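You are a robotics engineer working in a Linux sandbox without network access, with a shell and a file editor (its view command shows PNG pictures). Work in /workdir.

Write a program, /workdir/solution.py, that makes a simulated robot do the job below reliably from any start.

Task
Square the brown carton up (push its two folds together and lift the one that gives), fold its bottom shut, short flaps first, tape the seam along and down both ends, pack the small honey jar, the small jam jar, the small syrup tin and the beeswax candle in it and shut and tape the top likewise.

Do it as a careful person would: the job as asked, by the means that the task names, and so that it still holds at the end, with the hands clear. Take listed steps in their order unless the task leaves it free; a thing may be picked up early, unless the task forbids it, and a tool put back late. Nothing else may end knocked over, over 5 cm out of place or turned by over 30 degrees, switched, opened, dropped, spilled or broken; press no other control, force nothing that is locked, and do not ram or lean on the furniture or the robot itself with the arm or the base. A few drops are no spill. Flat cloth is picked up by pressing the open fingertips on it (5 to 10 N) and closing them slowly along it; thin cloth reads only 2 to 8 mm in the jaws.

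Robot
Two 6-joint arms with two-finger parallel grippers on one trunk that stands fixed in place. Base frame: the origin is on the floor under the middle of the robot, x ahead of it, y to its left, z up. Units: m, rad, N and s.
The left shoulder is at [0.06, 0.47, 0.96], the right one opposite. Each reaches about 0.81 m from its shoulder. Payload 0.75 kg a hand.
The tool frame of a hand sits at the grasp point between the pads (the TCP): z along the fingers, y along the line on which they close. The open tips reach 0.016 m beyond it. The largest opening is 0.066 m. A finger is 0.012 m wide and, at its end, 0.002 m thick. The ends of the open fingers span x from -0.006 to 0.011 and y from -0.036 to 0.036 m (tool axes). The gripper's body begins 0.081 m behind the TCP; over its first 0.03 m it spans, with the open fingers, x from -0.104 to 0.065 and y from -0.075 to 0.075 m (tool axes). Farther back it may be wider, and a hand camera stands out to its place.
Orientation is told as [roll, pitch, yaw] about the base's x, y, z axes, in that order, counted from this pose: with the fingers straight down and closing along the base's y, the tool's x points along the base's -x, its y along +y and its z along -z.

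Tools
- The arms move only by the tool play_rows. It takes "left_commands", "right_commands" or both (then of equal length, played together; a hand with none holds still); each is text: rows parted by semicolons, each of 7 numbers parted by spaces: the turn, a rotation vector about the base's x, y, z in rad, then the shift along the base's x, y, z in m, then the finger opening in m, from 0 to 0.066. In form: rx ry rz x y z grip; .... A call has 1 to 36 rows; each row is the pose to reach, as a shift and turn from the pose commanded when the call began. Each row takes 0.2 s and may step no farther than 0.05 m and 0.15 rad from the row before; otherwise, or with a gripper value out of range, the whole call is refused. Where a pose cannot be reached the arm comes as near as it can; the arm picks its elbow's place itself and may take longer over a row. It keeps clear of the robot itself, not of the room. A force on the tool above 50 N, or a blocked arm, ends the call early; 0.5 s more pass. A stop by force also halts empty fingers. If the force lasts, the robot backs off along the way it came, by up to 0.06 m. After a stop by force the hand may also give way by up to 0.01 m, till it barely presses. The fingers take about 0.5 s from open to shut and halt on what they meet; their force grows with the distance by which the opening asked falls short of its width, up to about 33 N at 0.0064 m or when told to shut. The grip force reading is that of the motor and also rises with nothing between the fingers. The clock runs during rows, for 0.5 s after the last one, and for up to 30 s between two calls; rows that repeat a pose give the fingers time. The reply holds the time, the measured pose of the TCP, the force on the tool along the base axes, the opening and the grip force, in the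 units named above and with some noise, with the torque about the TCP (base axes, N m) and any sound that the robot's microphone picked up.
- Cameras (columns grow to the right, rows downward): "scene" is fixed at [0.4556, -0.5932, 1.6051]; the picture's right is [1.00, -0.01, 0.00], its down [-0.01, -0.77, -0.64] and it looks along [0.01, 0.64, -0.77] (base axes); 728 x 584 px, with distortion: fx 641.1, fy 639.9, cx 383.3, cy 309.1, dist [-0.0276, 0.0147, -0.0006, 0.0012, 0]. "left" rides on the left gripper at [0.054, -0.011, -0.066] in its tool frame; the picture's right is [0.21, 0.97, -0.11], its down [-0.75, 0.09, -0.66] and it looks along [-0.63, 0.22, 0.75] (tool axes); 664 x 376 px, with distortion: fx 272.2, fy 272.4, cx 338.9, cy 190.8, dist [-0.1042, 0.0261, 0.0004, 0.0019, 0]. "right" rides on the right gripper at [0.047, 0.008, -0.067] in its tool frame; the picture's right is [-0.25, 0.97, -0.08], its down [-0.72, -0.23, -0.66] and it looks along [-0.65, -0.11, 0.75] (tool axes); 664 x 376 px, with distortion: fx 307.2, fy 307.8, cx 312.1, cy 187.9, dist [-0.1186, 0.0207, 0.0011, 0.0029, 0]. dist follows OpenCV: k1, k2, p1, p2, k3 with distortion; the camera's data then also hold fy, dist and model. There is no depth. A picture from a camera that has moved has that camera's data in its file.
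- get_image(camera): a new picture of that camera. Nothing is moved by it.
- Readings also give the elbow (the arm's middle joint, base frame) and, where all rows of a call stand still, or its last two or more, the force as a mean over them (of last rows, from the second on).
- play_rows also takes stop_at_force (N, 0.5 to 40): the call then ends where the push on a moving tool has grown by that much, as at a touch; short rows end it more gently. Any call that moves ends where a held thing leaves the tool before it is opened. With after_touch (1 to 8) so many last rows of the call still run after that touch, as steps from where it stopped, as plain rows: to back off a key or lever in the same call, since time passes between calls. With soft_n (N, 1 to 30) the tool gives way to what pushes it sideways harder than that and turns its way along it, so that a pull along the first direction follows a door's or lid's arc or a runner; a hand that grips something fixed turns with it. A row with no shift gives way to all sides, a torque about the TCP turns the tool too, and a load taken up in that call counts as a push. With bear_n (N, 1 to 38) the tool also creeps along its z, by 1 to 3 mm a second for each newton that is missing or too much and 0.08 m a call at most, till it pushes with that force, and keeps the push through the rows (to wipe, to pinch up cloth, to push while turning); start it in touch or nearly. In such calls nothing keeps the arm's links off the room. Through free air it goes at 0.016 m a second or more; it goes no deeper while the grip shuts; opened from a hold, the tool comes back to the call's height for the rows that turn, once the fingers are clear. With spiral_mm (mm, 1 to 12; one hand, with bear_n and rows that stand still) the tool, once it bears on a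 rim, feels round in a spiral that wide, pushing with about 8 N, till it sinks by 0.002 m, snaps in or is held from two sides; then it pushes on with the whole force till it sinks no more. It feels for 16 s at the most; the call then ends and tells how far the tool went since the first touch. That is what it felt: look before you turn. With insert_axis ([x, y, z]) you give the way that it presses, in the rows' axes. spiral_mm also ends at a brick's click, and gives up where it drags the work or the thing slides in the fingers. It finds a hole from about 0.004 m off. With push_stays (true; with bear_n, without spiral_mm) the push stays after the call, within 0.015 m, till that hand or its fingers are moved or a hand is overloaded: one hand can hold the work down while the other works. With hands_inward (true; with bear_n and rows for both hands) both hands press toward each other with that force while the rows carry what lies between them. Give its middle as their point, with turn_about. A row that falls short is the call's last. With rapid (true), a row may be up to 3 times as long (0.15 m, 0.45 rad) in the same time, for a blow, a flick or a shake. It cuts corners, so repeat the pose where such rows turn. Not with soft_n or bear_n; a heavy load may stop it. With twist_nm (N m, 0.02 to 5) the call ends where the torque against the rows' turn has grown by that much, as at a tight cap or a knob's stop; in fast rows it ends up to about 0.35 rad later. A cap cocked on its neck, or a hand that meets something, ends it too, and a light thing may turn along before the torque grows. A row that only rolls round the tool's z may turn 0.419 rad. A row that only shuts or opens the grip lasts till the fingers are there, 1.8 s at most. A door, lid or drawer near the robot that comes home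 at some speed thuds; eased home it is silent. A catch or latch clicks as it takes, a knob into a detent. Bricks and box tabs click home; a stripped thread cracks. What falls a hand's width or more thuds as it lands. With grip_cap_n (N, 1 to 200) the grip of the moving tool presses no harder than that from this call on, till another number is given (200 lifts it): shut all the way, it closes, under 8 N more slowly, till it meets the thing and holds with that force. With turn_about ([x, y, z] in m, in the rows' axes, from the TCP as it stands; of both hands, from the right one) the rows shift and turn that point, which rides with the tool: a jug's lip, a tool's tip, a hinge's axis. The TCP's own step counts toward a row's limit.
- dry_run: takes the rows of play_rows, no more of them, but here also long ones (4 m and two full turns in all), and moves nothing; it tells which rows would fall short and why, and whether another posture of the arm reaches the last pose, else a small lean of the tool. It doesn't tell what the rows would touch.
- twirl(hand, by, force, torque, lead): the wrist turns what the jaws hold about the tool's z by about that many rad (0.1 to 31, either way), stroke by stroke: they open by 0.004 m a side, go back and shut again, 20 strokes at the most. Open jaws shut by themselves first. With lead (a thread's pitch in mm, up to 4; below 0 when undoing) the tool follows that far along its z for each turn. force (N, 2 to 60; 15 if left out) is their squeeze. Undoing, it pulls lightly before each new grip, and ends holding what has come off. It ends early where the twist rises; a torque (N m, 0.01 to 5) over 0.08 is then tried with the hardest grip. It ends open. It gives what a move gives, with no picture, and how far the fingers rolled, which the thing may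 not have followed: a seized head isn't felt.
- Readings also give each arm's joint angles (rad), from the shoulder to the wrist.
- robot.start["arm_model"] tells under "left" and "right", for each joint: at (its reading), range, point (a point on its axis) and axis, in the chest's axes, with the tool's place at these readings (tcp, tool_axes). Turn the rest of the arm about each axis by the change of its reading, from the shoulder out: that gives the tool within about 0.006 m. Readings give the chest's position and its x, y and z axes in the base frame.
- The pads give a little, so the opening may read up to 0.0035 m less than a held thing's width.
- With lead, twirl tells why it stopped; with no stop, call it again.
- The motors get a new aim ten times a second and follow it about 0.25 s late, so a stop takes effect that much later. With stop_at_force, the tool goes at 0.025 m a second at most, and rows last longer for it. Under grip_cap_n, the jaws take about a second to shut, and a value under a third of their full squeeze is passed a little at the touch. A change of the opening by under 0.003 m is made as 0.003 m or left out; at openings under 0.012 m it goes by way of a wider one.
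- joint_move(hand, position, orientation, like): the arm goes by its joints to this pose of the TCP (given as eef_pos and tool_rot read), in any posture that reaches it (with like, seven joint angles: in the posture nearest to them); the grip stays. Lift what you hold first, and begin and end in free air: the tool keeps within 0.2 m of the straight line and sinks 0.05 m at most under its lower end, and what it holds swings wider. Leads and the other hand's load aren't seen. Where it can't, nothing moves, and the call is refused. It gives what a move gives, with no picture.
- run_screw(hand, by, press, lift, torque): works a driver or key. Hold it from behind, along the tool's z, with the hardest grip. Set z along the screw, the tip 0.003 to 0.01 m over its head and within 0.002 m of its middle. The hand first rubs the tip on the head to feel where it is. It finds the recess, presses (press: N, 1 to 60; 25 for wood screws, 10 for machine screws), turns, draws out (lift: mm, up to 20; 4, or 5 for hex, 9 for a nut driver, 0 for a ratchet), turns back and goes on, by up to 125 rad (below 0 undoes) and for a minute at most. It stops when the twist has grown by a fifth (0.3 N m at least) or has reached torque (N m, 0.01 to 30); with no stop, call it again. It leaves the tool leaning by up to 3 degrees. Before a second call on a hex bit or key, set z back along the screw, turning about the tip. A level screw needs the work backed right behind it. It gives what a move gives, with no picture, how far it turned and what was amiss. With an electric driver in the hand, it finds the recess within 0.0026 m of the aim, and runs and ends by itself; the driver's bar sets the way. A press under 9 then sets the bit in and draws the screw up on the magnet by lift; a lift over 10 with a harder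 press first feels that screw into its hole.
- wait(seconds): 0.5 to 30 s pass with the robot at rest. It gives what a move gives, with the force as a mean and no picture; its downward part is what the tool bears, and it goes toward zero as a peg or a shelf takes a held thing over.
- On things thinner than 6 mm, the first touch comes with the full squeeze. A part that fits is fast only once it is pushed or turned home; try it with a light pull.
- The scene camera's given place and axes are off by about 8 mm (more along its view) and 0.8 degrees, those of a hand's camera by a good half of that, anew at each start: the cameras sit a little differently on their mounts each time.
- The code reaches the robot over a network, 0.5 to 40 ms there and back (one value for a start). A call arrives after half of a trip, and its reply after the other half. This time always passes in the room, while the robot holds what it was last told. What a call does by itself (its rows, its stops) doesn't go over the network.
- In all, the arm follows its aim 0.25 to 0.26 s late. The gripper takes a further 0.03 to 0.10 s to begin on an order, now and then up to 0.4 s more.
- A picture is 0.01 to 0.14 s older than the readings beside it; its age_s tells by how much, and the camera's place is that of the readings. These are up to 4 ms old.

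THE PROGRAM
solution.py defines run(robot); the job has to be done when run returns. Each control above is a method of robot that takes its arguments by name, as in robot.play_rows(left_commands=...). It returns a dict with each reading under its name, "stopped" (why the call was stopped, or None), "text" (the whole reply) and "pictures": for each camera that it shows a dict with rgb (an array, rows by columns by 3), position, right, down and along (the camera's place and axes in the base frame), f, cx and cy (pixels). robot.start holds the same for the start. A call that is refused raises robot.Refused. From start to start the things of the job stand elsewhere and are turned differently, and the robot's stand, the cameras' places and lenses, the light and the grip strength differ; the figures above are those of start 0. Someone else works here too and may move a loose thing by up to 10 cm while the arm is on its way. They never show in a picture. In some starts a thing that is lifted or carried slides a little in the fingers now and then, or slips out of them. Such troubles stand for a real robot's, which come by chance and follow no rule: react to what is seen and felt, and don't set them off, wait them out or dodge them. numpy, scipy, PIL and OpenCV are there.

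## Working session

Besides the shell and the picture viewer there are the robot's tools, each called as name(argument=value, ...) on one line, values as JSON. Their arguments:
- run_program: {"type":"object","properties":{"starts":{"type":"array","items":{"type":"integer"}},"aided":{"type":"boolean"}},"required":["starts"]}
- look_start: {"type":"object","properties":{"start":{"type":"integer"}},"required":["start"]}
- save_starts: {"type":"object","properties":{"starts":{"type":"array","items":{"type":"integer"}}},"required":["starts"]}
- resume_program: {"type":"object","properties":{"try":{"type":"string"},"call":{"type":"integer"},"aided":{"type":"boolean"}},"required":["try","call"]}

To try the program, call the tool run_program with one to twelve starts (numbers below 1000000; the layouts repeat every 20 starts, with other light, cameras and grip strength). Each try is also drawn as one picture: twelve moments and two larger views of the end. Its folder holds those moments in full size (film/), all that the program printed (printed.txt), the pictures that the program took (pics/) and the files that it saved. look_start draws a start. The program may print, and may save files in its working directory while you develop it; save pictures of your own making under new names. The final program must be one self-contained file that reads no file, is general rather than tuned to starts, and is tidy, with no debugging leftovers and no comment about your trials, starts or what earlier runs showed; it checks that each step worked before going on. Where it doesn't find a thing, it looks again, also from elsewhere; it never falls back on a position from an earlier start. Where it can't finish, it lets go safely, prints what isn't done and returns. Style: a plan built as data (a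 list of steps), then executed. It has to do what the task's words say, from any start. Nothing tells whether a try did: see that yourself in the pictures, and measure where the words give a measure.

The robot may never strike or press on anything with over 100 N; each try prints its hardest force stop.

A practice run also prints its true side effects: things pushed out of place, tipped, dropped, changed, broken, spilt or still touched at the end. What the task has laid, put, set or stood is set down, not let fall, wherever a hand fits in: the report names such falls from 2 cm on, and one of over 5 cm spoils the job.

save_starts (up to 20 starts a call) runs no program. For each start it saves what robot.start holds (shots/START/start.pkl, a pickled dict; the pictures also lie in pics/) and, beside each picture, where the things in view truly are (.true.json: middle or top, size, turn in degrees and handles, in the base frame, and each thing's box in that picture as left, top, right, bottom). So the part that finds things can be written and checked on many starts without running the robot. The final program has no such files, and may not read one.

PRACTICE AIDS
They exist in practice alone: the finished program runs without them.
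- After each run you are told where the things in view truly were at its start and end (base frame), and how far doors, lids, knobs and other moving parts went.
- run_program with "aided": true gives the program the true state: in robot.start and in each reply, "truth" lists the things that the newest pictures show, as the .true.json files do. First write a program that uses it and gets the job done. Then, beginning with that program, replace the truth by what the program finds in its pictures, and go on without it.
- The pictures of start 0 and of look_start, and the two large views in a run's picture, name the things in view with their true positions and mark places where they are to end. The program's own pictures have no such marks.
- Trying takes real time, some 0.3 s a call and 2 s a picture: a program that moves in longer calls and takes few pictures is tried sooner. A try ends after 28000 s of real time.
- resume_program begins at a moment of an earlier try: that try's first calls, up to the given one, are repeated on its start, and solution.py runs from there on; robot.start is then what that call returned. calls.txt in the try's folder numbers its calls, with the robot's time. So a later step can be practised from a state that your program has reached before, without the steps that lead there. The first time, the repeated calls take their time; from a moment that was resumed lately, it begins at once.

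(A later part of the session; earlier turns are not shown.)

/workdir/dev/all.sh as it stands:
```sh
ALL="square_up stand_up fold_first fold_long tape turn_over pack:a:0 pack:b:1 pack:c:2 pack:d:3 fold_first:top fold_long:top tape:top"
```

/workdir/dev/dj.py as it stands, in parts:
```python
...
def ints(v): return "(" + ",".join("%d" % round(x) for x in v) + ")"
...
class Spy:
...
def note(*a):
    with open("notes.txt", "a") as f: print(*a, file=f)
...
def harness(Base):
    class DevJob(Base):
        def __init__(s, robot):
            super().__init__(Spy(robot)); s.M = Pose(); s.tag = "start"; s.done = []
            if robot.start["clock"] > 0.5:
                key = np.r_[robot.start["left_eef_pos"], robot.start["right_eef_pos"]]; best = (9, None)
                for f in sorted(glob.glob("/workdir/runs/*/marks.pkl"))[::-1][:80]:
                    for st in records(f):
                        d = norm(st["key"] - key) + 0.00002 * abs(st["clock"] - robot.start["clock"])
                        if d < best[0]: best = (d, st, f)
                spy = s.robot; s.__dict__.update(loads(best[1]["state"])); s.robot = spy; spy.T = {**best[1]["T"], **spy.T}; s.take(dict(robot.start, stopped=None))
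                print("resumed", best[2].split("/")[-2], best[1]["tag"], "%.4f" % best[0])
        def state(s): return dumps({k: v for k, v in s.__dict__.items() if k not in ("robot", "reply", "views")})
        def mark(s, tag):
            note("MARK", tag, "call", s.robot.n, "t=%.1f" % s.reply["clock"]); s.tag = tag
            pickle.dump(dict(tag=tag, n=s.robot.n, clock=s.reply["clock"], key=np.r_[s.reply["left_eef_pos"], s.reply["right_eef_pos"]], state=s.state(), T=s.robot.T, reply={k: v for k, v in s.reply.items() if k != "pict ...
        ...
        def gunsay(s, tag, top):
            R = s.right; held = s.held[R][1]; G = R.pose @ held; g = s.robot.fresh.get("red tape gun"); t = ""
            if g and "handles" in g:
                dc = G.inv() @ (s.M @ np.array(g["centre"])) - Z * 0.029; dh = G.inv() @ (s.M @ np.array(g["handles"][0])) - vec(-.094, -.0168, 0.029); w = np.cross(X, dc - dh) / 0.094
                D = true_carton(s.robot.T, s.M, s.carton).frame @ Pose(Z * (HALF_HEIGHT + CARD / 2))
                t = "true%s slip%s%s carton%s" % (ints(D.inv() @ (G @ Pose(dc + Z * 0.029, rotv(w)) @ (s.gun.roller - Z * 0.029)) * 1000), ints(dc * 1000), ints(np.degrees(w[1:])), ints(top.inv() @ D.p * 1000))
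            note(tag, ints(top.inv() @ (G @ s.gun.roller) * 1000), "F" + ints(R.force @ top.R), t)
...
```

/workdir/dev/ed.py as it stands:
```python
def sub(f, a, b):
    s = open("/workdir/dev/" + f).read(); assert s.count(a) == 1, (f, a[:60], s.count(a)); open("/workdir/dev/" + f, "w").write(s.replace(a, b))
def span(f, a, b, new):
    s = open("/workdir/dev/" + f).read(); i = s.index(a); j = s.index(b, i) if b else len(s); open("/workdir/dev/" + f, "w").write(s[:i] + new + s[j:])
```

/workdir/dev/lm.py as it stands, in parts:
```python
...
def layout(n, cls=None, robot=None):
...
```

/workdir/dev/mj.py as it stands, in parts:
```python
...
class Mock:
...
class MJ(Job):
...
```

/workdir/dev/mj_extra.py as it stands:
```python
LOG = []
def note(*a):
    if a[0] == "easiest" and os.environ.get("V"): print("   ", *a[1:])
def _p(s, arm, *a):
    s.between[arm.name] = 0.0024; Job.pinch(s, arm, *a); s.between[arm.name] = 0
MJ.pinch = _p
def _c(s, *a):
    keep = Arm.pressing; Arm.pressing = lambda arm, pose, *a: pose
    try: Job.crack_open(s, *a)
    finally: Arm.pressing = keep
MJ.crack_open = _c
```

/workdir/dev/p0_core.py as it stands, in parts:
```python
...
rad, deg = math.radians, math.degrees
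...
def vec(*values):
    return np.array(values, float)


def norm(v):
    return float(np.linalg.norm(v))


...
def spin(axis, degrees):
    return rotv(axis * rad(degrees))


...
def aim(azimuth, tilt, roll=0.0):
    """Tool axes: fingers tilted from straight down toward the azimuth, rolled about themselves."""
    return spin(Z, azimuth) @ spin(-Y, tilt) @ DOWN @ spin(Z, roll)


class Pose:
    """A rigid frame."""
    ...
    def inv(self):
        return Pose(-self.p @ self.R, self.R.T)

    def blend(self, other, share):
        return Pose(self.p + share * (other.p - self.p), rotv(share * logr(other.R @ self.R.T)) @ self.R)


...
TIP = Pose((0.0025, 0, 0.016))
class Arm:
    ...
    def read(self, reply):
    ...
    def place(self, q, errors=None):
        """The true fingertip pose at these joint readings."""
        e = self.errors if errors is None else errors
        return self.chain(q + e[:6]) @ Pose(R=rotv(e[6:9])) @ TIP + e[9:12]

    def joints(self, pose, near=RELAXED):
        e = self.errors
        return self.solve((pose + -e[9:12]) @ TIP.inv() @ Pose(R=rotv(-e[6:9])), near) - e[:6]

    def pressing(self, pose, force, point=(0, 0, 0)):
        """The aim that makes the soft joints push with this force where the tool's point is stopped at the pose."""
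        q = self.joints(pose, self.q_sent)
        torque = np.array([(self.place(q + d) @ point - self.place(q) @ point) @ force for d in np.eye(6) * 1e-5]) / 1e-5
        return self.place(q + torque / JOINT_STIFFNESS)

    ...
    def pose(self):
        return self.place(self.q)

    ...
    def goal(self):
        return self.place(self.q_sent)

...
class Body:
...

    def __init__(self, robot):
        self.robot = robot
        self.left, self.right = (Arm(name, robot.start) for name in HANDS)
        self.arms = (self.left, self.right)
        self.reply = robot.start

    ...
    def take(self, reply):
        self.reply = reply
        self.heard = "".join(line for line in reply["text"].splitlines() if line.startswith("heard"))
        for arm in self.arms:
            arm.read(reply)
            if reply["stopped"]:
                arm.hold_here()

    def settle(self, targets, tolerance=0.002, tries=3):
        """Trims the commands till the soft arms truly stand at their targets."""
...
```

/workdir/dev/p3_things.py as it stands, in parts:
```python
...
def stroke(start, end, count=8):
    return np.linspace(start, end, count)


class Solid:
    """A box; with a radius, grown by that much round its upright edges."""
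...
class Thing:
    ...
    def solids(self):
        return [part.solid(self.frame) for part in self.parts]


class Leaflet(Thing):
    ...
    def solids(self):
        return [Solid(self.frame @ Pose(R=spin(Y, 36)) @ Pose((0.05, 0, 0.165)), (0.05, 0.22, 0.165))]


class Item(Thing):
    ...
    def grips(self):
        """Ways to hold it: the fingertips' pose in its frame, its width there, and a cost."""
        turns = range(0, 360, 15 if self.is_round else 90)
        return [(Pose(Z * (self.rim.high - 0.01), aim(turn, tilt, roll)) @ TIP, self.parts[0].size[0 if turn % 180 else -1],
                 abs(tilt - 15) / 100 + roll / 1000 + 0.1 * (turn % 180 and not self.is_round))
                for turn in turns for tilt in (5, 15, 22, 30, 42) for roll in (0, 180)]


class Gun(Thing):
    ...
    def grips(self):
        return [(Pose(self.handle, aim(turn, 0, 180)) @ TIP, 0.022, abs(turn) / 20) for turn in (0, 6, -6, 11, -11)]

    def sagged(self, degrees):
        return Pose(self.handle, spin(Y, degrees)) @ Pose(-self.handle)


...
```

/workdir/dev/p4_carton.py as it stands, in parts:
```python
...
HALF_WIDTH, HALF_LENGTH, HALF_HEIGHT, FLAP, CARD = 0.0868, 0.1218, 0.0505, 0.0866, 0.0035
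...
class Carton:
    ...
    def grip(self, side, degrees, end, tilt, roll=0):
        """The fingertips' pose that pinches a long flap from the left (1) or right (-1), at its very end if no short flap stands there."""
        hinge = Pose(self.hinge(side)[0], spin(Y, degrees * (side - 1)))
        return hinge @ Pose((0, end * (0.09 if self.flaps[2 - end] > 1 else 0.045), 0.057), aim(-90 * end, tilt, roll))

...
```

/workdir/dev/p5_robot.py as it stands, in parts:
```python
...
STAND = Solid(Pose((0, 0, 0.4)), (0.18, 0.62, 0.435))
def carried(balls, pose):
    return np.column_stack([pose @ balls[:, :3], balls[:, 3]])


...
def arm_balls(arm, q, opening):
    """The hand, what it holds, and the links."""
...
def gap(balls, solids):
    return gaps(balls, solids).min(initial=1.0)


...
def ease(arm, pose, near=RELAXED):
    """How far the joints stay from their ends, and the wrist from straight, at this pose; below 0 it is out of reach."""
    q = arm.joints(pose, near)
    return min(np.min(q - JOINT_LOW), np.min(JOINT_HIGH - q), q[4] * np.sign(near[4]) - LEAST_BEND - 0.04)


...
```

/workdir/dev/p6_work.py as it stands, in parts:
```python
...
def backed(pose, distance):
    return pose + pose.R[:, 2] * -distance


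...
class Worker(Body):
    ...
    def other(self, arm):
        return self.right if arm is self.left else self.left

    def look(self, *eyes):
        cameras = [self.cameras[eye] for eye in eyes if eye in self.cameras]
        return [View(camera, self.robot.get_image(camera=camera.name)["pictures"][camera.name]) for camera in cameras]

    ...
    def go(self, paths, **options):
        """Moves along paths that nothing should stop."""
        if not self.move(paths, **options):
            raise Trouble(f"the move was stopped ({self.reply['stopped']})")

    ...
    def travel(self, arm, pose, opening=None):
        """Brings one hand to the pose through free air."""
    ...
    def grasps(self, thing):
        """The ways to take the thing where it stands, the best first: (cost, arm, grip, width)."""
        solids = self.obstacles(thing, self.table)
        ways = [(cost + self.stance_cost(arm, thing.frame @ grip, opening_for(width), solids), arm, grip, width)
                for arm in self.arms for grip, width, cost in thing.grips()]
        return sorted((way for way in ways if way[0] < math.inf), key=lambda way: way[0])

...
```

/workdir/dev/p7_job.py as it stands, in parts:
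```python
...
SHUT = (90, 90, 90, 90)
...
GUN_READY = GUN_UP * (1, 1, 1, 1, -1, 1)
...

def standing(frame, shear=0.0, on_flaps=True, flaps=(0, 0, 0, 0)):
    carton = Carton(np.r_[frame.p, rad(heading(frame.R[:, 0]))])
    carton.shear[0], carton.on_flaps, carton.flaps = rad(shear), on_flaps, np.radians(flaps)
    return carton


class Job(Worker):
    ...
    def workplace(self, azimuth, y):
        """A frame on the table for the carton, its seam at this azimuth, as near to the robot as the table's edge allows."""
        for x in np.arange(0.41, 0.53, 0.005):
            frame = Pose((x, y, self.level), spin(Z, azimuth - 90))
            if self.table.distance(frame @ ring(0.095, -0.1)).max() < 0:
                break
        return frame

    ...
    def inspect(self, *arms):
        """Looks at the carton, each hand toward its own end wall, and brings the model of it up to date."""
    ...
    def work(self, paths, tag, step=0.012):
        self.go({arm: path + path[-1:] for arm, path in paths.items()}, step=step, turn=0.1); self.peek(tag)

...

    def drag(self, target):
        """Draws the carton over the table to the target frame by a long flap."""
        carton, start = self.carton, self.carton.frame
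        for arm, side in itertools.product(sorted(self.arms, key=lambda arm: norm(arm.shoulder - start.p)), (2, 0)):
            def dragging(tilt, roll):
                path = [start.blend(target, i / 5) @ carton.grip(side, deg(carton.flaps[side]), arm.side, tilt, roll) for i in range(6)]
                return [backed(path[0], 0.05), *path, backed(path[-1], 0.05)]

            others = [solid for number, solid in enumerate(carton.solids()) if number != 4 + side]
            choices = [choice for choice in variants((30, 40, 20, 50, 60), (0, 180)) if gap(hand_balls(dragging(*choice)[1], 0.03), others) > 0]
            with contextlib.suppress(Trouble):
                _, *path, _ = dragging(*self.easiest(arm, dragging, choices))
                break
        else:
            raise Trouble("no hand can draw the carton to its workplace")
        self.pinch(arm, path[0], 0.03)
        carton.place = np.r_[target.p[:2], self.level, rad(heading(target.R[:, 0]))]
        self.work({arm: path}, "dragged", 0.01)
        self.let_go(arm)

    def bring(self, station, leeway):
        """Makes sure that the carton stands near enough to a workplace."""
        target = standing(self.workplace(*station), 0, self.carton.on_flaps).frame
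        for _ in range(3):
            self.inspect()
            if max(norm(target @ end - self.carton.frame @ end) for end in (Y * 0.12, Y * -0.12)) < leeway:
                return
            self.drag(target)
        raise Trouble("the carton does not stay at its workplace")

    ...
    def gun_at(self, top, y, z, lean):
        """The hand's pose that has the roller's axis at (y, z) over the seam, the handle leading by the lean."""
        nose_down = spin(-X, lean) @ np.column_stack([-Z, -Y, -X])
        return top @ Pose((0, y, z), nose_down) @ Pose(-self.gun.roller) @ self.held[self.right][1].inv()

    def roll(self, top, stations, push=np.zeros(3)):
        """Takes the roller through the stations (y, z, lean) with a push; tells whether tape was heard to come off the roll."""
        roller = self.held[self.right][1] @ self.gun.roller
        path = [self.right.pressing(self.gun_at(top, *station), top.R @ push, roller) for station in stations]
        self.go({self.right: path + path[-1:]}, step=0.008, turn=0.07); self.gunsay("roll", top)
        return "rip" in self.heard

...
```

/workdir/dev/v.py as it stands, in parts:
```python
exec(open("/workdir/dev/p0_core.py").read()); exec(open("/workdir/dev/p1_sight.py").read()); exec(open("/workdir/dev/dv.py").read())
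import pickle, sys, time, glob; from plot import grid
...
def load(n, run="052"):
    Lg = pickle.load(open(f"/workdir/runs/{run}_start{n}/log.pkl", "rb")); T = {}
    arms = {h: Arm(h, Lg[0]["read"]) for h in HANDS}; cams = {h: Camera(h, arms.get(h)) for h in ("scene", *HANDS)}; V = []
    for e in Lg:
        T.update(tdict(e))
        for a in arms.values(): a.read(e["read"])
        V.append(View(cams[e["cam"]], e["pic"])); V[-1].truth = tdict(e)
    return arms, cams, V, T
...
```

```bash
cd /workdir/dev; cat > /tmp/e.py <<'E'
from ed import *
sub("p0_core.py", '''        self.heard = "".join(line for line in reply["text"].splitlines() if line.startswith("heard"))
''', '''        self.heard += "".join(line for line in reply["text"].splitlines() if line.startswith("heard"))
''')
sub("p0_core.py", '''    def __init__(self, robot):
        self.robot = robot
''', '''    heard = ""

    def __init__(self, robot):
        self.robot = robot
''')
sub("p7_job.py", '''        self.go({self.right: path + path[-1:]}, step=0.008, turn=0.07)''', '''        self.heard = ""
        self.go({self.right: path + path[-1:]}, step=0.008, turn=0.07)''')
sub("p7_job.py", '''    def drag(self, target):
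        """Draws the carton over the table to the target frame by a long flap."""
        carton, start = self.carton, self.carton.frame
''', '''    def drag(self, target):
        """Draws the carton over the table to the target frame by a long flap; the fuller it is, the more it trails the hand."""
        carton, start = self.carton, self.carton.frame
        shares = np.linspace(0, 1 + 0.005 * len(self.packed) / apart(start, target), 6)
''')
sub("p7_job.py", "path = [start.blend(target, i / 5) @ carton.grip(side, deg(carton.flaps[side]), arm.side, tilt, roll) for i in range(6)]", "path = [start.blend(target, share) @ carton.grip(side, deg(carton.flaps[side]), arm.side, tilt, roll) for share in (*shares, 1)]")
sub("p7_job.py", "            if max(norm(target @ end - self.carton.frame @ end) for end in (Y * 0.12, Y * -0.12)) < leeway:", "            if apart(self.carton.frame, target) < leeway:")
sub("p7_job.py", '''def standing(frame''', '''def apart(frame, other):
    """How far the carton's ends move from one frame to the other."""
    return max(norm(frame @ end - other @ end) for end in (Y * HALF_LENGTH, Y * -HALF_LENGTH))


def standing(frame''')
E
PYTHONPATH=. python3 /tmp/e.py; ./m3 | tr ';' '\n' | grep -v "^ *[0-9]*: "; . ./all.sh; ./mkd survey $ALL
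```

```text
 
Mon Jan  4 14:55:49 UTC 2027
```

resume_program(try="085_start125", call=161, aided=true)

```text
start 125: the program ran to its end; ended at 539 s after 114 calls; force stops 0; side effects: gift jam is still touched; gift carton back top is still touched; picture: runs/087_start125/film.png
truly, at the start (base frame, m): brown carton middle [0.454, -0.031, 0.742], turned -104.0 degrees; small honey jar middle [0.495, -0.432, 0.774], turned 9.0 degrees; brown carton inside top [0.411, -0.02, 0.829], turned -104.0 degrees; small jam jar middle [0.394, 0.175, 0.771], turned 138.0 degrees; small syrup tin middle [0.572, 0.195, 0.776], turned -62.0 degrees; beeswax candle middle [0.269, -0.387, 0.77], turned 114.0 degrees; brown carton back bottom flap middle [0.321, -0.173, 0.752], turned to 0.0 degrees (shut 90.0, open 0.0); brown carton left bottom flap middle [0.375, 0.025, 0.749], turned to 0.0 degrees (shut 90.0, open 0.0); brown carton back wall middle [0.412, -0.196, 0.752], turned to 178.0 degrees (shut 90.0, open 0.0); brown carton front bottom flap middle [0.363, -0.008, 0.742], turned to 0.0 degrees (shut 90.0, open 0.0); brown carton left wall middle [0.463, 0.003, 0.749], turned to 2.0 degrees (shut 90.0, open 0.0); brown carton back top flap middle [0.503, -0.219, 0.752], turned to 0.0 degrees (shut 90.0, open 0.0); brown carton left top flap middle [0.55, -0.019, 0.749], turned to 0.0 degrees (shut 90.0, open 0.0); brown carton front top flap middle [0.545, -0.054, 0.742], turned to 0.0 degrees (shut 90.0, open 0.0); red tape gun middle [0.395, -0.54, 0.769], turned -36.0 degrees; carton leaflet middle [0.754, -0.194, 0.873], turned -99.0 degrees
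truly, at the end (base frame, m): brown carton middle [0.498, 0.049, 0.793], turned -90.0 degrees; small honey jar middle [0.446, -0.024, 0.781], turned -96.0 degrees; small jam jar middle [0.386, -0.029, 0.842], turned -10.0 degrees; small syrup tin middle [0.575, 0.197, 0.776], turned -67.0 degrees; beeswax candle middle [0.269, -0.387, 0.77], turned 114.0 degrees; brown carton right top flap middle [0.411, -0.076, 0.882], turned to -0.0 degrees (shut 90.0, open 0.0); brown carton right wall middle [0.411, -0.076, 0.792], turned to 87.8 degrees (shut 90.0, open 0.0); brown carton back top flap middle [0.329, 0.043, 0.886], turned to 6.7 degrees (shut 90.0, open 0.0); brown carton back wall middle [0.324, 0.043, 0.792], turned to 92.2 degrees (shut 90.0, open 0.0); brown carton right bottom flap middle [0.409, -0.033, 0.746], turned to 89.9 degrees (shut 90.0, open 0.0); brown carton front top flap middle [0.498, 0.049, 0.886], turned to -0.7 degrees (shut 90.0, open 0.0); brown carton back bottom flap middle [0.367, 0.043, 0.742], turned to 90.2 degrees (shut 90.0, open 0.0); brown carton front bottom flap middle [0.455, 0.049, 0.742], turned to 90.1 degrees (shut 90.0, open 0.0); brown carton left bottom flap middle [0.413, 0.125, 0.746], turned to 89.9 degrees (shut 90.0, open 0.0); brown carton left top flap middle [0.411, 0.168, 0.882], turned to 0.0 degrees (shut 90.0, open 0.0); brown carton left wall middle [0.411, 0.168, 0.793], turned to 87.8 degrees (shut 90.0, open 0.0)
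truly, parts that move: brown carton back bottom flap turns from 90 (shut) to 0 (open) degrees: 0 at the start, 0 to 90.3 on the way, 90.2 at the end; brown carton left bottom flap turns from 90 (shut) to 0 (open) degrees: 0 at the start, 0 to 90.3 on the way, 89.9 at the end; brown carton back wall turns from 90 (shut) to 0 (open) degrees: 178 at the start, 92.2 to 178 on the way, 92.2 at the end; brown carton front bottom flap turns from 90 (shut) to 0 (open) degrees: 0 at the start, 0 to 90.3 on the way, 90.1 at the end; brown carton left wall turns from 90 (shut) to 0 (open) degrees: 2 at the start, 2 to 87.8 on the way, 87.8 at the end; brown carton back top flap turns from 90 (shut) to 0 (open) degrees: 0 at the start, 0 to 6.7 on the way, 6.7 at the end; brown carton left top flap turns from 90 (shut) to 0 (open) degrees: 0 at the start, 0 to 0 on the way, 0 at the end; brown carton front top flap turns from 90 (shut) to 0 (open) degrees: 0 at the start, -1 to 0.7 on the way, -0.7 at the end
resumed 085_start125 gun 0.0005
TROUBLE pack:b:1 the left hand is held up [1768, 1250, 296]
```

```bash
cd /workdir/dev; cat > tp <<'E'
#!/bin/bash
# tp RUN [starts]: the taping notes
r=$1; shift; /workdir/dev/nt $r - "$@" | grep "^==\|^roll\|^TEXT\|^sagged\|^straight\|^MARK gun\|TROUBLE\|^put tape" | tr '\n' ';' | sed 's/TEXT [0-9]* heard: \([a-z, ]*\);/[\1] /g' | tr ';' '\n' | sed 's/ F([^)]*)//; s/roll ([^)]*) true//; s/ carton/ c/; s/ slip/ /' | tr '\n' ';'; echo
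E
chmod +x tp; ./tp 87; ./nt 87 fold_long:top | grep "guess\|dragged" | sed 's/ L(.*|//'
```

```text
== 087_start125;sagged (3,30,94) true(75,30,101) (4,1,-21)(21,0) c(0,0,0);straight (3,30,95) true(0,28,90) (5,1,0)(-1,0) c(0,0,0);(-6,-137,-43) (4,4,1)(-1,2) c(2,3,0);(-4,-136,-51) (4,6,0)(-1,4) c(2,3,0);(-5,-137,-59) (3,8,0)(-1,7) c(2,3,0);(-4,-137,-27) (3,9,0)(0,8) c(3,3,0);(0,-114,25) (8,1,0)(0,0) c(3,3,0);[rip] (-1,-117,11) (7,1,0)(0,0) c(3,3,0);[rip, rip] (-5,-47,11) (2,1,0)(0,0) c(3,3,0);[rip, rip, rip, rip] (-2,111,11) (0,2,-1)(1,2) c(2,3,0);(3,143,-2) (2,1,-1)(1,0) c(2,3,0);(0,135,-26) (5,-6,0)(1,-7) c(4,4,0);(0,136,-30) (6,-9,0)(1,-9) c(4,4,0);(0,134,-32) (6,-10,0)(1,-10) c(4,4,0);(1,135,-75) (6,-12,0)(1,-12) c(4,4,0);[snap] (4,184,58) (7,-6,-1)(1,-6) c(4,4,0);put tape gun (-2,0,1);TROUBLE the left hand is held up;
```

```bash
cd /workdir/dev; cat > x1.py <<'E'
def run(robot):
    j = harness(Job)(robot); L, R = j.arms
    top, end = j.carton.frame @ Pose(Z * (HALF_HEIGHT + CARD / 2)), HALF_LENGTH + 0.014
    def at(*s): return j.gun_at(top, *s)
    def dab(side, z, lean):
        for out, deep, step in ((0.012, 0.012, 0.025), (0.03, 0.014, 0.047), (0.024, 0.021, 0.047), (0.06, 0.03, 0.047)):
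            j.go({R: [at(side * (end + out), z, lean)] * 2}, step=0.015, turn=0.08); j.heard = ""
            j.go({R: [at(side * (end - deep), z, lean)]}, step=step); j.gunsay("roll dab%d" % (deep * 1000), top)
            if j.heard: break
    dab(-1, -0.032, -55); dab(-1, -0.004, -55)
    j.roll(top, [(-end - 0.008, 0.012, -45), (-end + 0.005, 0.036, -20), (-0.112, 0.034, 0)])
    j.roll(top, stroke((-0.112, 0.012, 0), (-0.04, 0.012, 0), 3), Z * -8)
    B = [top @ Pose((x, y, z), aim(-130, 45)) for x, y, z in ((0.15, 0.06, 0.05), (0.035, -0.02, 0.03), (0.03, -0.02, 0.002))]
    j.go({L: [top @ Pose((0, 0.02, z), aim(-90, 45)) for z in (0.002, 0.075)] + [(B[0], 0.0)]}, step=0.02)
    j.roll(top, stroke((-0.04, 0.012, 0), (0.12, 0.012, 28), 7), Z * -8)
    j.roll(top, [(0.124, 0.034, 35), (end, 0.036, 60), (end + 0.015, 0.01, 65), (end + 0.012, -0.006, 65)])
    j.work({L: [B[1], B[2], L.pressing(B[2], Z * -22)]}, "again", step=0.02); j.mark("again")
    dab(1, -0.006, 65); dab(1, -0.032, 65)
    j.roll(top, [(0.16, -0.04, 60), (0.17, -0.04, 30), (0.17, 0.07, 30), (0.0, 0.09, 10)])
    j.go({L: B[::-1]}, step=0.02); j.travel(R, R.place(GUN_READY)); j.inspect(L)
E
./mkx x1.py; grep MARK ../runs/087_start125/notes.txt; ./nt 87 pack:a:0 | cut -c1-120
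```

```text
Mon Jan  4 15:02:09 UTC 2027
MARK start call 13 t=311.9
MARK laid call 31 t=367.4
MARK tape call 42 t=393.8
MARK across call 52 t=410.0
MARK turn_over call 59 t=439.3
MARK pack:a:0 call 88 t=491.3
== 087_start125
MARK pack:a:0 call 88 t=491.3
guess (0,0,0) yaw0 sh2/2 fl(-1,0,1,0)/(-1,0,1,0) dz-1
pinch 0.0026 R(-87,-49,105) e(-1,-1,-3) F(-4,-6,2) kb=90 fb=90 lb=90 lw=88 rb=90
dragged L(-111,62,215) e(0,-4,-1) F(-4,6,-2) R(-86,-48,105) e(0,0,-2) F(6,11,0) kb=90 fb=90 lb=90 lw=88 rb=90 | (0,0,0) 
guess (0,0,0) yaw0 sh2/2 fl(-1,0,1,0)/(-1,0,1,0) dz-1
again 2 True ja1.03/89(0,-1)
picked jam jar left w0.051 score 1.03
TROUBLE the left hand is held up
```

resume_program(try="087_start125", call=172, aided=true)

```text
start 125: the program crashed; ended at 374 s after 39 calls; force stops 0; side effects: gift tape gun is still touched; picture: runs/088_start125/film.png
truly, at the start (base frame, m): brown carton middle [0.454, -0.031, 0.742], turned -104.0 degrees; small honey jar middle [0.495, -0.432, 0.774], turned 9.0 degrees; brown carton inside top [0.411, -0.02, 0.829], turned -104.0 degrees; small jam jar middle [0.394, 0.175, 0.771], turned 138.0 degrees; small syrup tin middle [0.572, 0.195, 0.776], turned -62.0 degrees; beeswax candle middle [0.269, -0.387, 0.77], turned 114.0 degrees; brown carton back bottom flap middle [0.321, -0.173, 0.752], turned to 0.0 degrees (shut 90.0, open 0.0); brown carton left bottom flap middle [0.375, 0.025, 0.749], turned to 0.0 degrees (shut 90.0, open 0.0); brown carton back wall middle [0.412, -0.196, 0.752], turned to 178.0 degrees (shut 90.0, open 0.0); brown carton front bottom flap middle [0.363, -0.008, 0.742], turned to 0.0 degrees (shut 90.0, open 0.0); brown carton left wall middle [0.463, 0.003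, 0.749], turned to 2.0 degrees (shut 90.0, open 0.0); brown carton back top flap middle [0.503, -0.219, 0.752], turned to 0.0 degrees (shut 90.0, open 0.0); brown carton left top flap middle [0.55, -0.019, 0.749], turned to 0.0 degrees (shut 90.0, open 0.0); brown carton front top flap middle [0.545, -0.054, 0.742], turned to 0.0 degrees (shut 90.0, open 0.0); red tape gun middle [0.395, -0.54, 0.769], turned -36.0 degrees; carton leaflet middle [0.754, -0.194, 0.873], turned -99.0 degrees
truly, at the end (base frame, m): brown carton middle [0.238, 0.199, 0.877], turned -59.0 degrees; small honey jar middle [0.495, -0.432, 0.774], turned 9.0 degrees; brown carton inside top [0.313, 0.243, 0.921], turned -59.0 degrees; small jam jar middle [0.505, 0.311, 0.771], turned 138.0 degrees; small syrup tin middle [0.575, 0.197, 0.776], turned -67.0 degrees; beeswax candle middle [0.269, -0.387, 0.77], turned 114.0 degrees; red tape gun middle [0.252, 0.095, 0.923], turned -49.0 degrees; brown carton front bottom flap middle [0.265, 0.215, 0.957], turned to 46.0 degrees (shut 90.0, open 0.0); brown carton front top flap middle [0.239, 0.2, 0.783], turned to 0.6 degrees (shut 90.0, open 0.0); brown carton left bottom flap middle [0.273, 0.31, 0.925], turned to 88.0 degrees (shut 90.0, open 0.0); brown carton back bottom flap middle [0.36, 0.268, 0.954], turned to 52.2 degrees (shut 90.0, open 0.0); brown carton right top flap middle [0.376, 0.137, 0.787], turned to -0.0 degrees (shut 90.0, open 0.0); brown carton left wall middle [0.252, 0.347, 0.877], turned to 88.9 degrees (shut 90.0, open 0.0); brown carton back wall middle [0.389, 0.285, 0.877], turned to 91.1 degrees (shut 90.0, open 0.0); brown carton left top flap middle [0.252, 0.347, 0.787], turned to 0.0 degrees (shut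 90.0, open 0.0); brown carton back top flap middle [0.389, 0.285, 0.783], turned to 0.2 degrees (shut 90.0, open 0.0)
truly, parts that move: brown carton back bottom flap turns from 90 (shut) to 0 (open) degrees: 0 at the start, 0 to 52.5 on the way, 52.2 at the end; brown carton left bottom flap turns from 90 (shut) to 0 (open) degrees: 0 at the start, 0 to 88.7 on the way, 88 at the end; brown carton back wall turns from 90 (shut) to 0 (open) degrees: 178 at the start, 91.1 to 178 on the way, 91.1 at the end; brown carton front bottom flap turns from 90 (shut) to 0 (open) degrees: 0 at the start, 0 to 46.1 on the way, 46 at the end; brown carton left wall turns from 90 (shut) to 0 (open) degrees: 2 at the start, 2 to 88.9 on the way, 88.9 at the end; brown carton back top flap turns from 90 (shut) to 0 (open) degrees: 0 at the start, 0 to 0.2 on the way, 0.2 at the end; brown carton left top flap turns from 90 (shut) to 0 (open) degrees: 0 at the start, 0 to 0 on the way, 0 at the end; brown carton front top flap turns from 90 (shut) to 0 (open) degrees: 0 at the start, 0 to 0.7 on the way, 0.6 at the end
resumed 087_start125 start 0.1952
Traceback (most recent call last):
  File "solution.py", line 1901, in run
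    dab(1, -0.006, 65); dab(1, -0.032, 65)
                        ~~~^^^^^^^^^^^^^^^
  File "solution.py", line 1891, in dab
    j.go({R: [at(side * (end - deep), z, lean)]}, step=step); j.gunsay("roll dab%d" % (deep * 1000), top)
    ~~~~^^^^^^^^^^^^^^^^^^^^^^^^^^^^^^^^^^^^^^^^^^^^^^^^^^^^
  File "solution.py", line 1060, in go
    raise Trouble(f"the move was stopped ({self.reply['stopped']})")
<run_path>.Trouble: the move was stopped (stopped in row 3 (right hand): the arm was blocked; the commanded pose is now the measured one)
```

```bash
cd /workdir/dev; ./tp 88; ls ../runs/088_start125/pics | sort -n | tail -4
```

```text
== 088_start125;roll dab12 (0,-125,-34) true(-3,-137,-40) (4,2,0)(-1,0) c(0,13,0);roll dab14 (2,-123,-36) true(-3,-136,-42) (4,2,0)(-1,1) c(1,15,0);roll dab21 (2,-117,-36) true(-4,-136,-42) (4,2,0)(-1,1) c(1,21,0);roll dab30 (3,-107,-35) true(-2,-136,-42) (4,3,0)(0,1) c(1,30,0);roll dab12 (2,-125,-6) true(-5,-154,-13) (4,3,0)(-1,1) c(1,30,0);roll dab14 (2,-123,-6) true(-5,-151,-11) (4,2,0)(-1,0) c(1,30,0);roll dab21 (1,-114,-5) true(-5,-143,-13) (4,3,0)(-1,1) c(1,30,0);roll dab30 (3,-107,-7) true(-3,-136,-14) (4,3,0)(-1,1) c(1,30,0);(-3,-144,29) (5,1,0)(-1,1) c(1,32,0);(-13,-136,-16) (5,2,0)(-1,1) c(0,87,0);TEXT 19 left hand out of reach, approached as far as the arm can: row 14 (row 14: the arm is stretched; short by 0.011 m and 0.052 rad);(-78,-143,-10) (5,2,0)(0,1) c(96,247,0);(-109,-141,-3) (5,0,1)(0,0) c(128,267,0);TEXT 23 left hand out of reach, approached as far as the arm can: row 3 (row 3: the arm is stretched; short by 0.009 m and 0.0 rad);roll dab12 (3,124,-10) true(-109,-166,-12) (5,0,0)(0,0) c(131,269,0);roll dab14 (0,122,-9) true(-110,-179,-12) (6,0,0)(0,0) c(136,277,0);roll dab21 (2,115,-8) true(-106,-185,-10) (5,0,0)(0,0) c(136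,277,0);roll dab30 (3,108,-10) true(-97,-219,-12) (5,0,0)(0,0) c(144,297,0);roll dab12 (1,124,-37) true(-101,-203,-39) (5,0,0)(0,0) c(144,297,0);roll dab14 (3,123,-34) true(-101,-204,-37) (6,0,0)(0,0) c(144,297,0);roll dab21 (1,115,-34) true(-100,-211,-37) (5,0,0)(0,-1) c(144,297,0);TEXT 39 stopped in row 3 (right hand): the arm was blocked; the commanded pose is now the measured one;ls: cannot access '../runs/088_start125/pics': No such file or directory
```

```bash
cd /workdir/dev; PYTHONPATH=. python3 - <<'E'
from ed import *
sub("dj.py", '''"%.4f" % best[0])''', '''"%.4f" % best[0]); assert best[0] < 0.02''')
E
./mkx x1.py
```

```text
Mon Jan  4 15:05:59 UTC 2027
```

resume_program(try="087_start125", call=174, aided=true)

```text
start 125: the program crashed; ended at 363 s after 23 calls; force stops 0; side effects: gift carton back bottom is still touched; gift tape gun is still touched; picture: runs/089_start125/film.png
truly, at the start (base frame, m): brown carton middle [0.454, -0.031, 0.742], turned -104.0 degrees; small honey jar middle [0.495, -0.432, 0.774], turned 9.0 degrees; brown carton inside top [0.411, -0.02, 0.829], turned -104.0 degrees; small jam jar middle [0.394, 0.175, 0.771], turned 138.0 degrees; small syrup tin middle [0.572, 0.195, 0.776], turned -62.0 degrees; beeswax candle middle [0.269, -0.387, 0.77], turned 114.0 degrees; brown carton back bottom flap middle [0.321, -0.173, 0.752], turned to 0.0 degrees (shut 90.0, open 0.0); brown carton left bottom flap middle [0.375, 0.025, 0.749], turned to 0.0 degrees (shut 90.0, open 0.0); brown carton back wall middle [0.412, -0.196, 0.752], turned to 178.0 degrees (shut 90.0, open 0.0); brown carton front bottom flap middle [0.363, -0.008, 0.742], turned to 0.0 degrees (shut 90.0,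 open 0.0); brown carton left wall middle [0.463, 0.003, 0.749], turned to 2.0 degrees (shut 90.0, open 0.0); brown carton back top flap middle [0.503, -0.219, 0.752], turned to 0.0 degrees (shut 90.0, open 0.0); brown carton left top flap middle [0.55, -0.019, 0.749], turned to 0.0 degrees (shut 90.0, open 0.0); brown carton front top flap middle [0.545, -0.054, 0.742], turned to 0.0 degrees (shut 90.0, open 0.0); red tape gun middle [0.395, -0.54, 0.769], turned -36.0 degrees; carton leaflet middle [0.754, -0.194, 0.873], turned -99.0 degrees
truly, at the end (base frame, m): brown carton middle [0.344, -0.126, 0.877], turned -47.0 degrees; small honey jar middle [0.495, -0.432, 0.774], turned 9.0 degrees; small jam jar middle [0.505, 0.311, 0.771], turned 138.0 degrees; small syrup tin middle [0.575, 0.197, 0.776], turned -67.0 degrees; beeswax candle middle [0.269, -0.387, 0.77], turned 114.0 degrees; brown carton back bottom flap middle [0.443, -0.041, 0.927], turned to 90.3 degrees (shut 90.0, open 0.0); brown carton front bottom flap middle [0.375, -0.096, 0.927], turned to 90.2 degrees (shut 90.0, open 0.0); red tape gun middle [0.254, 0.099, 0.931], turned -48.0 degrees; brown carton back wall middle [0.475, -0.011, 0.877], turned to 92.2 degrees (shut 90.0, open 0.0); brown carton left bottom flap middle [0.354, -0.012, 0.923], turned to 90.1 degrees (shut 90.0, open 0.0); brown carton left wall middle [0.326, 0.02, 0.877], turned to 87.8 degrees (shut 90.0, open 0.0); brown carton back top flap middle [0.474, -0.012, 0.783], turned to 0.8 degrees (shut 90.0, open 0.0); brown carton left top flap middle [0.327, 0.02, 0.787], turned to 1.3 degrees (shut 90.0, open 0.0); carton leaflet middle [0.754, -0.194, 0.873], turned -99.0 degrees
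truly, parts that move: brown carton back bottom flap turns from 90 (shut) to 0 (open) degrees: 0 at the start, 0 to 90.3 on the way, 90.3 at the end; brown carton left bottom flap turns from 90 (shut) to 0 (open) degrees: 0 at the start, 0 to 90.1 on the way, 90.1 at the end; brown carton back wall turns from 90 (shut) to 0 (open) degrees: 178 at the start, 92.2 to 178 on the way, 92.2 at the end; brown carton front bottom flap turns from 90 (shut) to 0 (open) degrees: 0 at the start, 0 to 90.3 on the way, 90.2 at the end; brown carton left wall turns from 90 (shut) to 0 (open) degrees: 2 at the start, 2 to 87.8 on the way, 87.8 at the end; brown carton back top flap turns from 90 (shut) to 0 (open) degrees: 0 at the start, 0 to 1.6 on the way, 0.8 at the end; brown carton left top flap turns from 90 (shut) to 0 (open) degrees: 0 at the start, 0 to 1.3 on the way, 1.3 at the end; brown carton front top flap turns from 90 (shut) to 0 (open) degrees: 0 at the start, -0.6 to 0.7 on the way, 0.1 at the end
resumed 087_start125 start 0.0006
Traceback (most recent call last):
  File "solution.py", line 1901, in run
    dab(1, -0.006, 65); dab(1, -0.032, 65)
    ~~~^^^^^^^^^^^^^^^
  File "solution.py", line 1891, in dab
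    j.go({R: [at(side * (end - deep), z, lean)]}, step=step); j.gunsay("roll dab%d" % (deep * 1000), top)
    ~~~~^^^^^^^^^^^^^^^^^^^^^^^^^^^^^^^^^^^^^^^^^^^^^^^^^^^^
  File "solution.py", line 1060, in go
    raise Trouble(f"the move was stopped ({self.reply['stopped']})")
<run_path>.Trouble: the move was stopped (stopped in row 3 (right hand): the arm was blocked; the commanded pose is now the measured one)
```

```bash
cd /workdir/dev; ./tp 89; ls ../runs/089_start125/pics | sort -n | tail -4
```

```text
== 089_start125;[rip] roll dab12 (2,-133,-35) true(-4,-137,-61) (9,8,1)(-1,6) c(2,3,0);roll dab12 (2,-131,-7) true(-3,-137,-35) (9,8,1)(-1,7) c(3,3,0);roll dab14 (1,-129,-7) true(-5,-136,-36) (9,9,1)(-1,7) c(3,3,0);[rip] roll dab21 (4,-125,-9) true(1,-135,-46) (9,11,0)(0,9) c(3,3,0);(5,-115,18) (15,1,-1)(2,0) c(3,3,0);[rip] (0,-115,11) (4,16,-1)(1,15) c(3,3,0);[rip, rip, rip, rip] (-4,93,11) (4,6,0)(0,6) c(2,3,0);[rip] (2,140,-7) (6,0,0)(0,-1) c(2,3,0);roll dab12 (3,131,-13) true(3,136,-37) (10,-7,0)(0,-8) c(2,5,0);roll dab14 (1,127,-10) true(0,136,-39) (10,-9,0)(1,-9) c(2,5,0);roll dab21 (1,122,-10) true(0,135,-43) (11,-11,0)(0,-11) c(2,5,0);[snap] TEXT 23 stopped in row 3 (right hand): the arm was blocked; the commanded pose is now the measured one;ls: cannot access '../runs/089_start125/pics': No such file or directory
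```

```bash
cd /workdir/dev
cat > x1.py <<'E'
def true_gun(j):
    R = j.right; g = j.robot.fresh.get("red tape gun") or j.robot.T["red tape gun"]; H = (R.pose @ TIP.inv()).inv()
    c, h = (H @ (j.M @ np.array(p)) for p in (g["centre"], g["handles"][0])); d = c - h
    return "sag%.0f yaw%.0f pivot%s w%.4f" % (deg(math.atan2(d[2], d[0])), deg(math.asin(d[1] / norm(d))) + 10.1, ints((h + d * 0.468) * 1000), R.width), deg(math.atan2(d[2], d[0]))
def run(robot):
    j = harness(Job)(robot); L, R = j.arms
    _, _, grip, w = [way for way in j.grasps(j.gun) if way[1] is R][0]; G = j.gun.frame; P = G @ grip
    j.travel(R, backed(P, 0.06), 0.044); j.settle({R: backed(P, 0.06)}, 0.003, 1); j.go({R: [backed(R.goal, -0.06)] * 2}, step=0.015)
    j.go({R: [0.0] * 8}, grip_cap_n=9); note("grip", true_gun(j)[0], j.reply["right_gripper_force"])
    def up(a): return P + G.R @ vec(0.2 * (1 - math.cos(rad(a))), 0, 0.2 * math.sin(rad(a)))
    for a in (30, 55, 75): j.go({R: [up(a - 10), up(a), up(a)]}, step=0.01); note("up", a, true_gun(j)[0])
    j.go({R: [0.0] * 4}, grip_cap_n=200); note("firm", true_gun(j)[0], j.reply["right_gripper_force"]); sag = true_gun(j)[1]
    held = grip.inv() @ j.gun.sagged(sag); j.held[R] = (j.gun, held, w); R.load = (4.4, TIP @ held @ vec(0.04, 0, 0.029)); j.gun.place = None
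    j.go({R: [R.goal + Z * 0.03] * 2}, step=0.01); note("lifted", true_gun(j)[0]); j.look(R, "scene"); j.mark("sagged")
    top = Pose((0.44, -0.52, j.level), spin(Z, 0))
    j.go({R: [j.gun_at(top, 0, 0.07, 0)]}, by_joints=True, step=0.02, turn=0.08); note("turned", true_gun(j)[0])
    j.roll(top, [(0, 0.07, -50)]); note("air", true_gun(j)[0])
    for F in (3, 6, 9, 12, 15):
        j.roll(top, [(0, 0.035, -50)], Z * -F); note(F, true_gun(j)[0], ints((R.pose.p - R.goal.p) * 1000))
    j.look(R, "scene"); j.roll(top, [(0, 0.07, -50), (0, 0.07, 10)]); note("air", true_gun(j)[0])
    for F in (8, 14): j.roll(top, [(0, 0.012, 10)], Z * -F); note(F, true_gun(j)[0])
E
./mkx x1.py; python3 - <<'E'
import pickle
s = pickle.load(open("/workdir/shots/5/start.pkl","rb")); print([k for k in s if not k.startswith(("left_","right_"))], len(s["text"]))
E
```

```text
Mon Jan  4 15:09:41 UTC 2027
['stopped', 'text', 'clock', 'chest position', 'chest axes', 'pictures', 'arm_model'] 718
```

resume_program(try="085_start125", call=151, aided=true)

```text
start 125: the program ran to its end; ended at 304 s after 23 calls; force stops 0; side effects: gift tape gun is still touched; picture: runs/090_start125/film.png
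truly, at the start (base frame, m): brown carton middle [0.454, -0.031, 0.742], turned -104.0 degrees; small honey jar middle [0.495, -0.432, 0.774], turned 9.0 degrees; brown carton inside top [0.411, -0.02, 0.829], turned -104.0 degrees; small jam jar middle [0.394, 0.175, 0.771], turned 138.0 degrees; small syrup tin middle [0.572, 0.195, 0.776], turned -62.0 degrees; beeswax candle middle [0.269, -0.387, 0.77], turned 114.0 degrees; brown carton back bottom flap middle [0.321, -0.173, 0.752], turned to 0.0 degrees (shut 90.0, open 0.0); brown carton left bottom flap middle [0.375, 0.025, 0.749], turned to 0.0 degrees (shut 90.0, open 0.0); brown carton back wall middle [0.412, -0.196, 0.752], turned to 178.0 degrees (shut 90.0, open 0.0); brown carton front bottom flap middle [0.363, -0.008, 0.742], turned to 0.0 degrees (shut 90.0, open 0.0); brown carton left wall middle [0.463, 0.003, 0.749], turned to 2.0 degrees (shut 90.0, open 0.0); brown carton back top flap middle [0.503, -0.219, 0.752], turned to 0.0 degrees (shut 90.0, open 0.0); brown carton left top flap middle [0.55, -0.019, 0.749], turned to 0.0 degrees (shut 90.0, open 0.0); brown carton front top flap middle [0.545, -0.054, 0.742], turned to 0.0 degrees (shut 90.0, open 0.0); red tape gun middle [0.395, -0.54, 0.769], turned -36.0 degrees; carton leaflet middle [0.754, -0.194, 0.873], turned -99.0 degrees
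truly, at the end (base frame, m): brown carton middle [0.345, -0.13, 0.877], turned -47.0 degrees; small honey jar middle [0.495, -0.432, 0.774], turned 9.0 degrees; brown carton inside top [0.409, -0.071, 0.921], turned -47.0 degrees; small jam jar middle [0.505, 0.311, 0.771], turned 138.0 degrees; small syrup tin middle [0.575, 0.197, 0.776], turned -67.0 degrees; beeswax candle middle [0.269, -0.387, 0.77], turned 114.0 degrees; red tape gun middle [0.435, -0.549, 0.901], turned -97.0 degrees; brown carton left bottom flap middle [0.356, -0.016, 0.924], turned to 88.7 degrees (shut 90.0, open 0.0); brown carton left wall middle [0.328, 0.016, 0.877], turned to 87.8 degrees (shut 90.0, open 0.0); brown carton back bottom flap middle [0.451, -0.039, 0.954], turned to 52.5 degrees (shut 90.0, open 0.0); brown carton front bottom flap middle [0.368, -0.109, 0.957], turned to 46.1 degrees (shut 90.0, open 0.0); brown carton back wall middle [0.477, -0.016, 0.877], turned to 92.2 degrees (shut 90.0, open 0.0); brown carton left top flap middle [0.328, 0.016, 0.787], turned to 0.0 degrees (shut 90.0, open 0.0); brown carton right bottom flap middle [0.465, -0.13, 0.924], turned to 88.9 degrees (shut 90.0, open 0.0); brown carton right wall middle [0.494, -0.162, 0.877], turned to 87.8 degrees (shut 90.0, open 0.0); brown carton back top flap middle [0.476, -0.016, 0.783], turned to 0.2 degrees (shut 90.0, open 0.0)
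truly, parts that move: brown carton back bottom flap turns from 90 (shut) to 0 (open) degrees: 0 at the start, 0 to 52.5 on the way, 52.5 at the end; brown carton left bottom flap turns from 90 (shut) to 0 (open) degrees: 0 at the start, 0 to 88.7 on the way, 88.7 at the end; brown carton back wall turns from 90 (shut) to 0 (open) degrees: 178 at the start, 92.2 to 178 on the way, 92.2 at the end; brown carton front bottom flap turns from 90 (shut) to 0 (open) degrees: 0 at the start, 0 to 46.1 on the way, 46.1 at the end; brown carton left wall turns from 90 (shut) to 0 (open) degrees: 2 at the start, 2 to 87.8 on the way, 87.8 at the end; brown carton back top flap turns from 90 (shut) to 0 (open) degrees: 0 at the start, 0 to 0.2 on the way, 0.2 at the end; brown carton left top flap turns from 90 (shut) to 0 (open) degrees: 0 at the start, 0 to 0 on the way, 0 at the end; brown carton front top flap turns from 90 (shut) to 0 (open) degrees: 0 at the start, 0 to 0.7 on the way, 0.7 at the end
resumed 085_start125 aslant 0.0003
```

```bash
cd /workdir/dev; grep -v "^roll" ../runs/090*/notes.txt; ls ../runs/090_start125/pics | sort -n | grep png | tr '\n' ' '
```

```text
grip sag-0 yaw-1 pivot(2,-9,2) w0.0218 8.9
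up 30 sag29 yaw-1 pivot(8,-9,6) w0.0218
up 55 sag53 yaw-0 pivot(11,-8,10) w0.0218
up 75 sag54 yaw-1 pivot(11,-8,10) w0.0218
firm sag54 yaw-1 pivot(11,-9,10) w0.0218 23.4
lifted sag54 yaw-1 pivot(11,-9,10) w0.0218
MARK sagged call 11 t=275.6
turned sag53 yaw-0 pivot(11,-8,10) w0.0218
air sag53 yaw0 pivot(10,-9,10) w0.0218
3 sag52 yaw-0 pivot(11,-9,10) w0.0218 (3,-2,12)
6 sag51 yaw2 pivot(11,-9,9) w0.0221 (5,-3,16)
9 sag52 yaw4 pivot(10,-9,9) w0.0227 (8,-5,19)
12 sag51 yaw6 pivot(11,-9,9) w0.0230 (10,-5,24)
15 sag52 yaw6 pivot(10,-8,8) w0.0237 (13,-3,27)
air sag53 yaw-0 pivot(8,-8,8) w0.0218
8 sag50 yaw0 pivot(7,-8,7) w0.0218
14 sag52 yaw-1 pivot(6,-8,4) w0.0218
181_scene.png 192_right.png 193_scene.png 202_right.png 203_scene.png 
```

```bash
cd /workdir/dev; cat > /tmp/t.py <<'E'
exec(open("/workdir/dev/mj.py").read())
j = layout(5, MJ, Mock()); L, R = j.arms; j.held[R] = (j.gun, j.gun.grips()[0][0].inv(), 0.022); R.bulk = carried(j.gun.balls, j.held[R][1]); end = HALF_LENGTH + 0.014
J = [layout(n) for n in range(20)]; j.level = 0.735; j.table = Solid(Pose((0.6, 0, j.level - 0.4)), (0.4, 0.8, 0.4))
for az, x, y in itertools.product((110, 120, 133), (0.41, 0.45, 0.49), (-0.07, -0.12, -0.17, -0.22)):
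    C = standing(Pose((x, y, j.level), spin(Z, az - 90)), 0, False, SHUT); top = C.frame @ Pose(Z * (HALF_HEIGHT + CARD / 2)); s = ""
    eL = max(ease(L, top @ Pose((0, 0.02, 0.002), aim(-90 + t, tilt)) + Z * dz) for t in (0, -12) for tilt in (45, 55) for dz in (0.087,))
    for beta in (0, 15, 30, 45):
        best = 0
        for lam in range(50, 101, 5):
            T = top @ Pose((0, end, -0.036), spin(Y, beta)); P = j.gun_at(T, 0, 0, lam)
            if ease(R, P, GUN_READY) > 0.05 and gap(arm_balls(R, R.joints(P, GUN_READY), 0.022), [j.table, STAND]) > 0.005: best = lam
        s += " %3d" % best
    B = np.vstack([arm_balls(R, R.joints(j.gun_at(top + Z * dz, -end - 0.02, -0.034, -66), GUN_READY), 0.022) for dz in (0, 0.087)])
    if eL > 0 and s.split() != ["0"] * 4: print(az, x, y, "L%.2f" % eL, s, "leaflet", [n for n, k in enumerate(J) if gap(B, k.leaflet.solids()) < 0.01], "table", [n for n, k in enumerate(J) if k.workplace(az, y).p[0] > x + 0.001])
E
python3 /tmp/t.py
```

```text
110 0.41 -0.07 L0.45   50   0   0   0 leaflet [] table [0, 12, 15]
110 0.41 -0.12 L0.50   65  70  55   0 leaflet [] table [0, 12]
110 0.41 -0.17 L0.37   75  85  90 100 leaflet [] table [0, 3, 12]
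110 0.41 -0.22 L0.23   75  85  90  60 leaflet [] table [0, 3, 6, 12, 18]
110 0.45 -0.07 L0.54   50   0   0   0 leaflet [] table []
110 0.45 -0.12 L0.45   65  65   0   0 leaflet [] table []
110 0.45 -0.17 L0.28   75  90  80 100 leaflet [] table [0]
110 0.49 -0.12 L0.33   60  60   0   0 leaflet [2] table []
110 0.49 -0.17 L0.21   75  85  70   0 leaflet [2] table []
120 0.41 -0.07 L0.30   65  70  55   0 leaflet [11] table [0, 12, 15]
120 0.41 -0.12 L0.37   65  70  75  85 leaflet [] table [0, 12]
120 0.41 -0.17 L0.37   65  70  75  50 leaflet [2] table [0, 3, 12]
120 0.41 -0.22 L0.24   65  70  75  70 leaflet [2] table [0, 3, 6, 12, 18]
120 0.45 -0.07 L0.39   70  70   0   0 leaflet [2, 9, 10, 11] table []
120 0.45 -0.12 L0.45   75  85  80 100 leaflet [2, 5, 10] table []
120 0.45 -0.17 L0.30   75  85  90 100 leaflet [2] table [0]
120 0.49 -0.07 L0.48   65  65   0   0 leaflet [2, 5, 9, 10, 11, 13, 19] table []
120 0.49 -0.12 L0.36   75  85  65 100 leaflet [2, 5, 9, 10, 11] table []
120 0.49 -0.17 L0.25   75  85  95 100 leaflet [2, 5, 10] table []
133 0.41 -0.07 L0.25   65  70  75  80 leaflet [2, 5, 9, 10, 11, 13, 19] table [0, 12, 15]
133 0.41 -0.12 L0.38   65  70  75   0 leaflet [2, 5, 9, 10, 11] table [0, 12]
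133 0.41 -0.17 L0.37   65  70  75  50 leaflet [2, 5, 10] table [0, 3, 12, 18]
133 0.41 -0.22 L0.23   65  70  75  80 leaflet [2] table [0, 3, 6, 12, 18]
133 0.45 -0.07 L0.28   65  70  75  80 leaflet [2, 5, 9, 10, 11, 13, 17, 19] table []
133 0.45 -0.12 L0.41   65  70  75  80 leaflet [2, 5, 9, 10, 11, 17, 19] table []
133 0.45 -0.17 L0.28   65  70  75   0 leaflet [2, 5, 10, 11, 17] table [0]
133 0.49 -0.07 L0.34   75  85  80  95 leaflet [1, 2, 5, 8, 9, 10, 11, 13, 17, 19] table []
133 0.49 -0.12 L0.37   75  85  90  95 leaflet [2, 5, 9, 10, 11, 13, 17, 19] table []
133 0.49 -0.17 L0.25   75  85  90   0 leaflet [2, 5, 9, 10, 11, 17] table []
```

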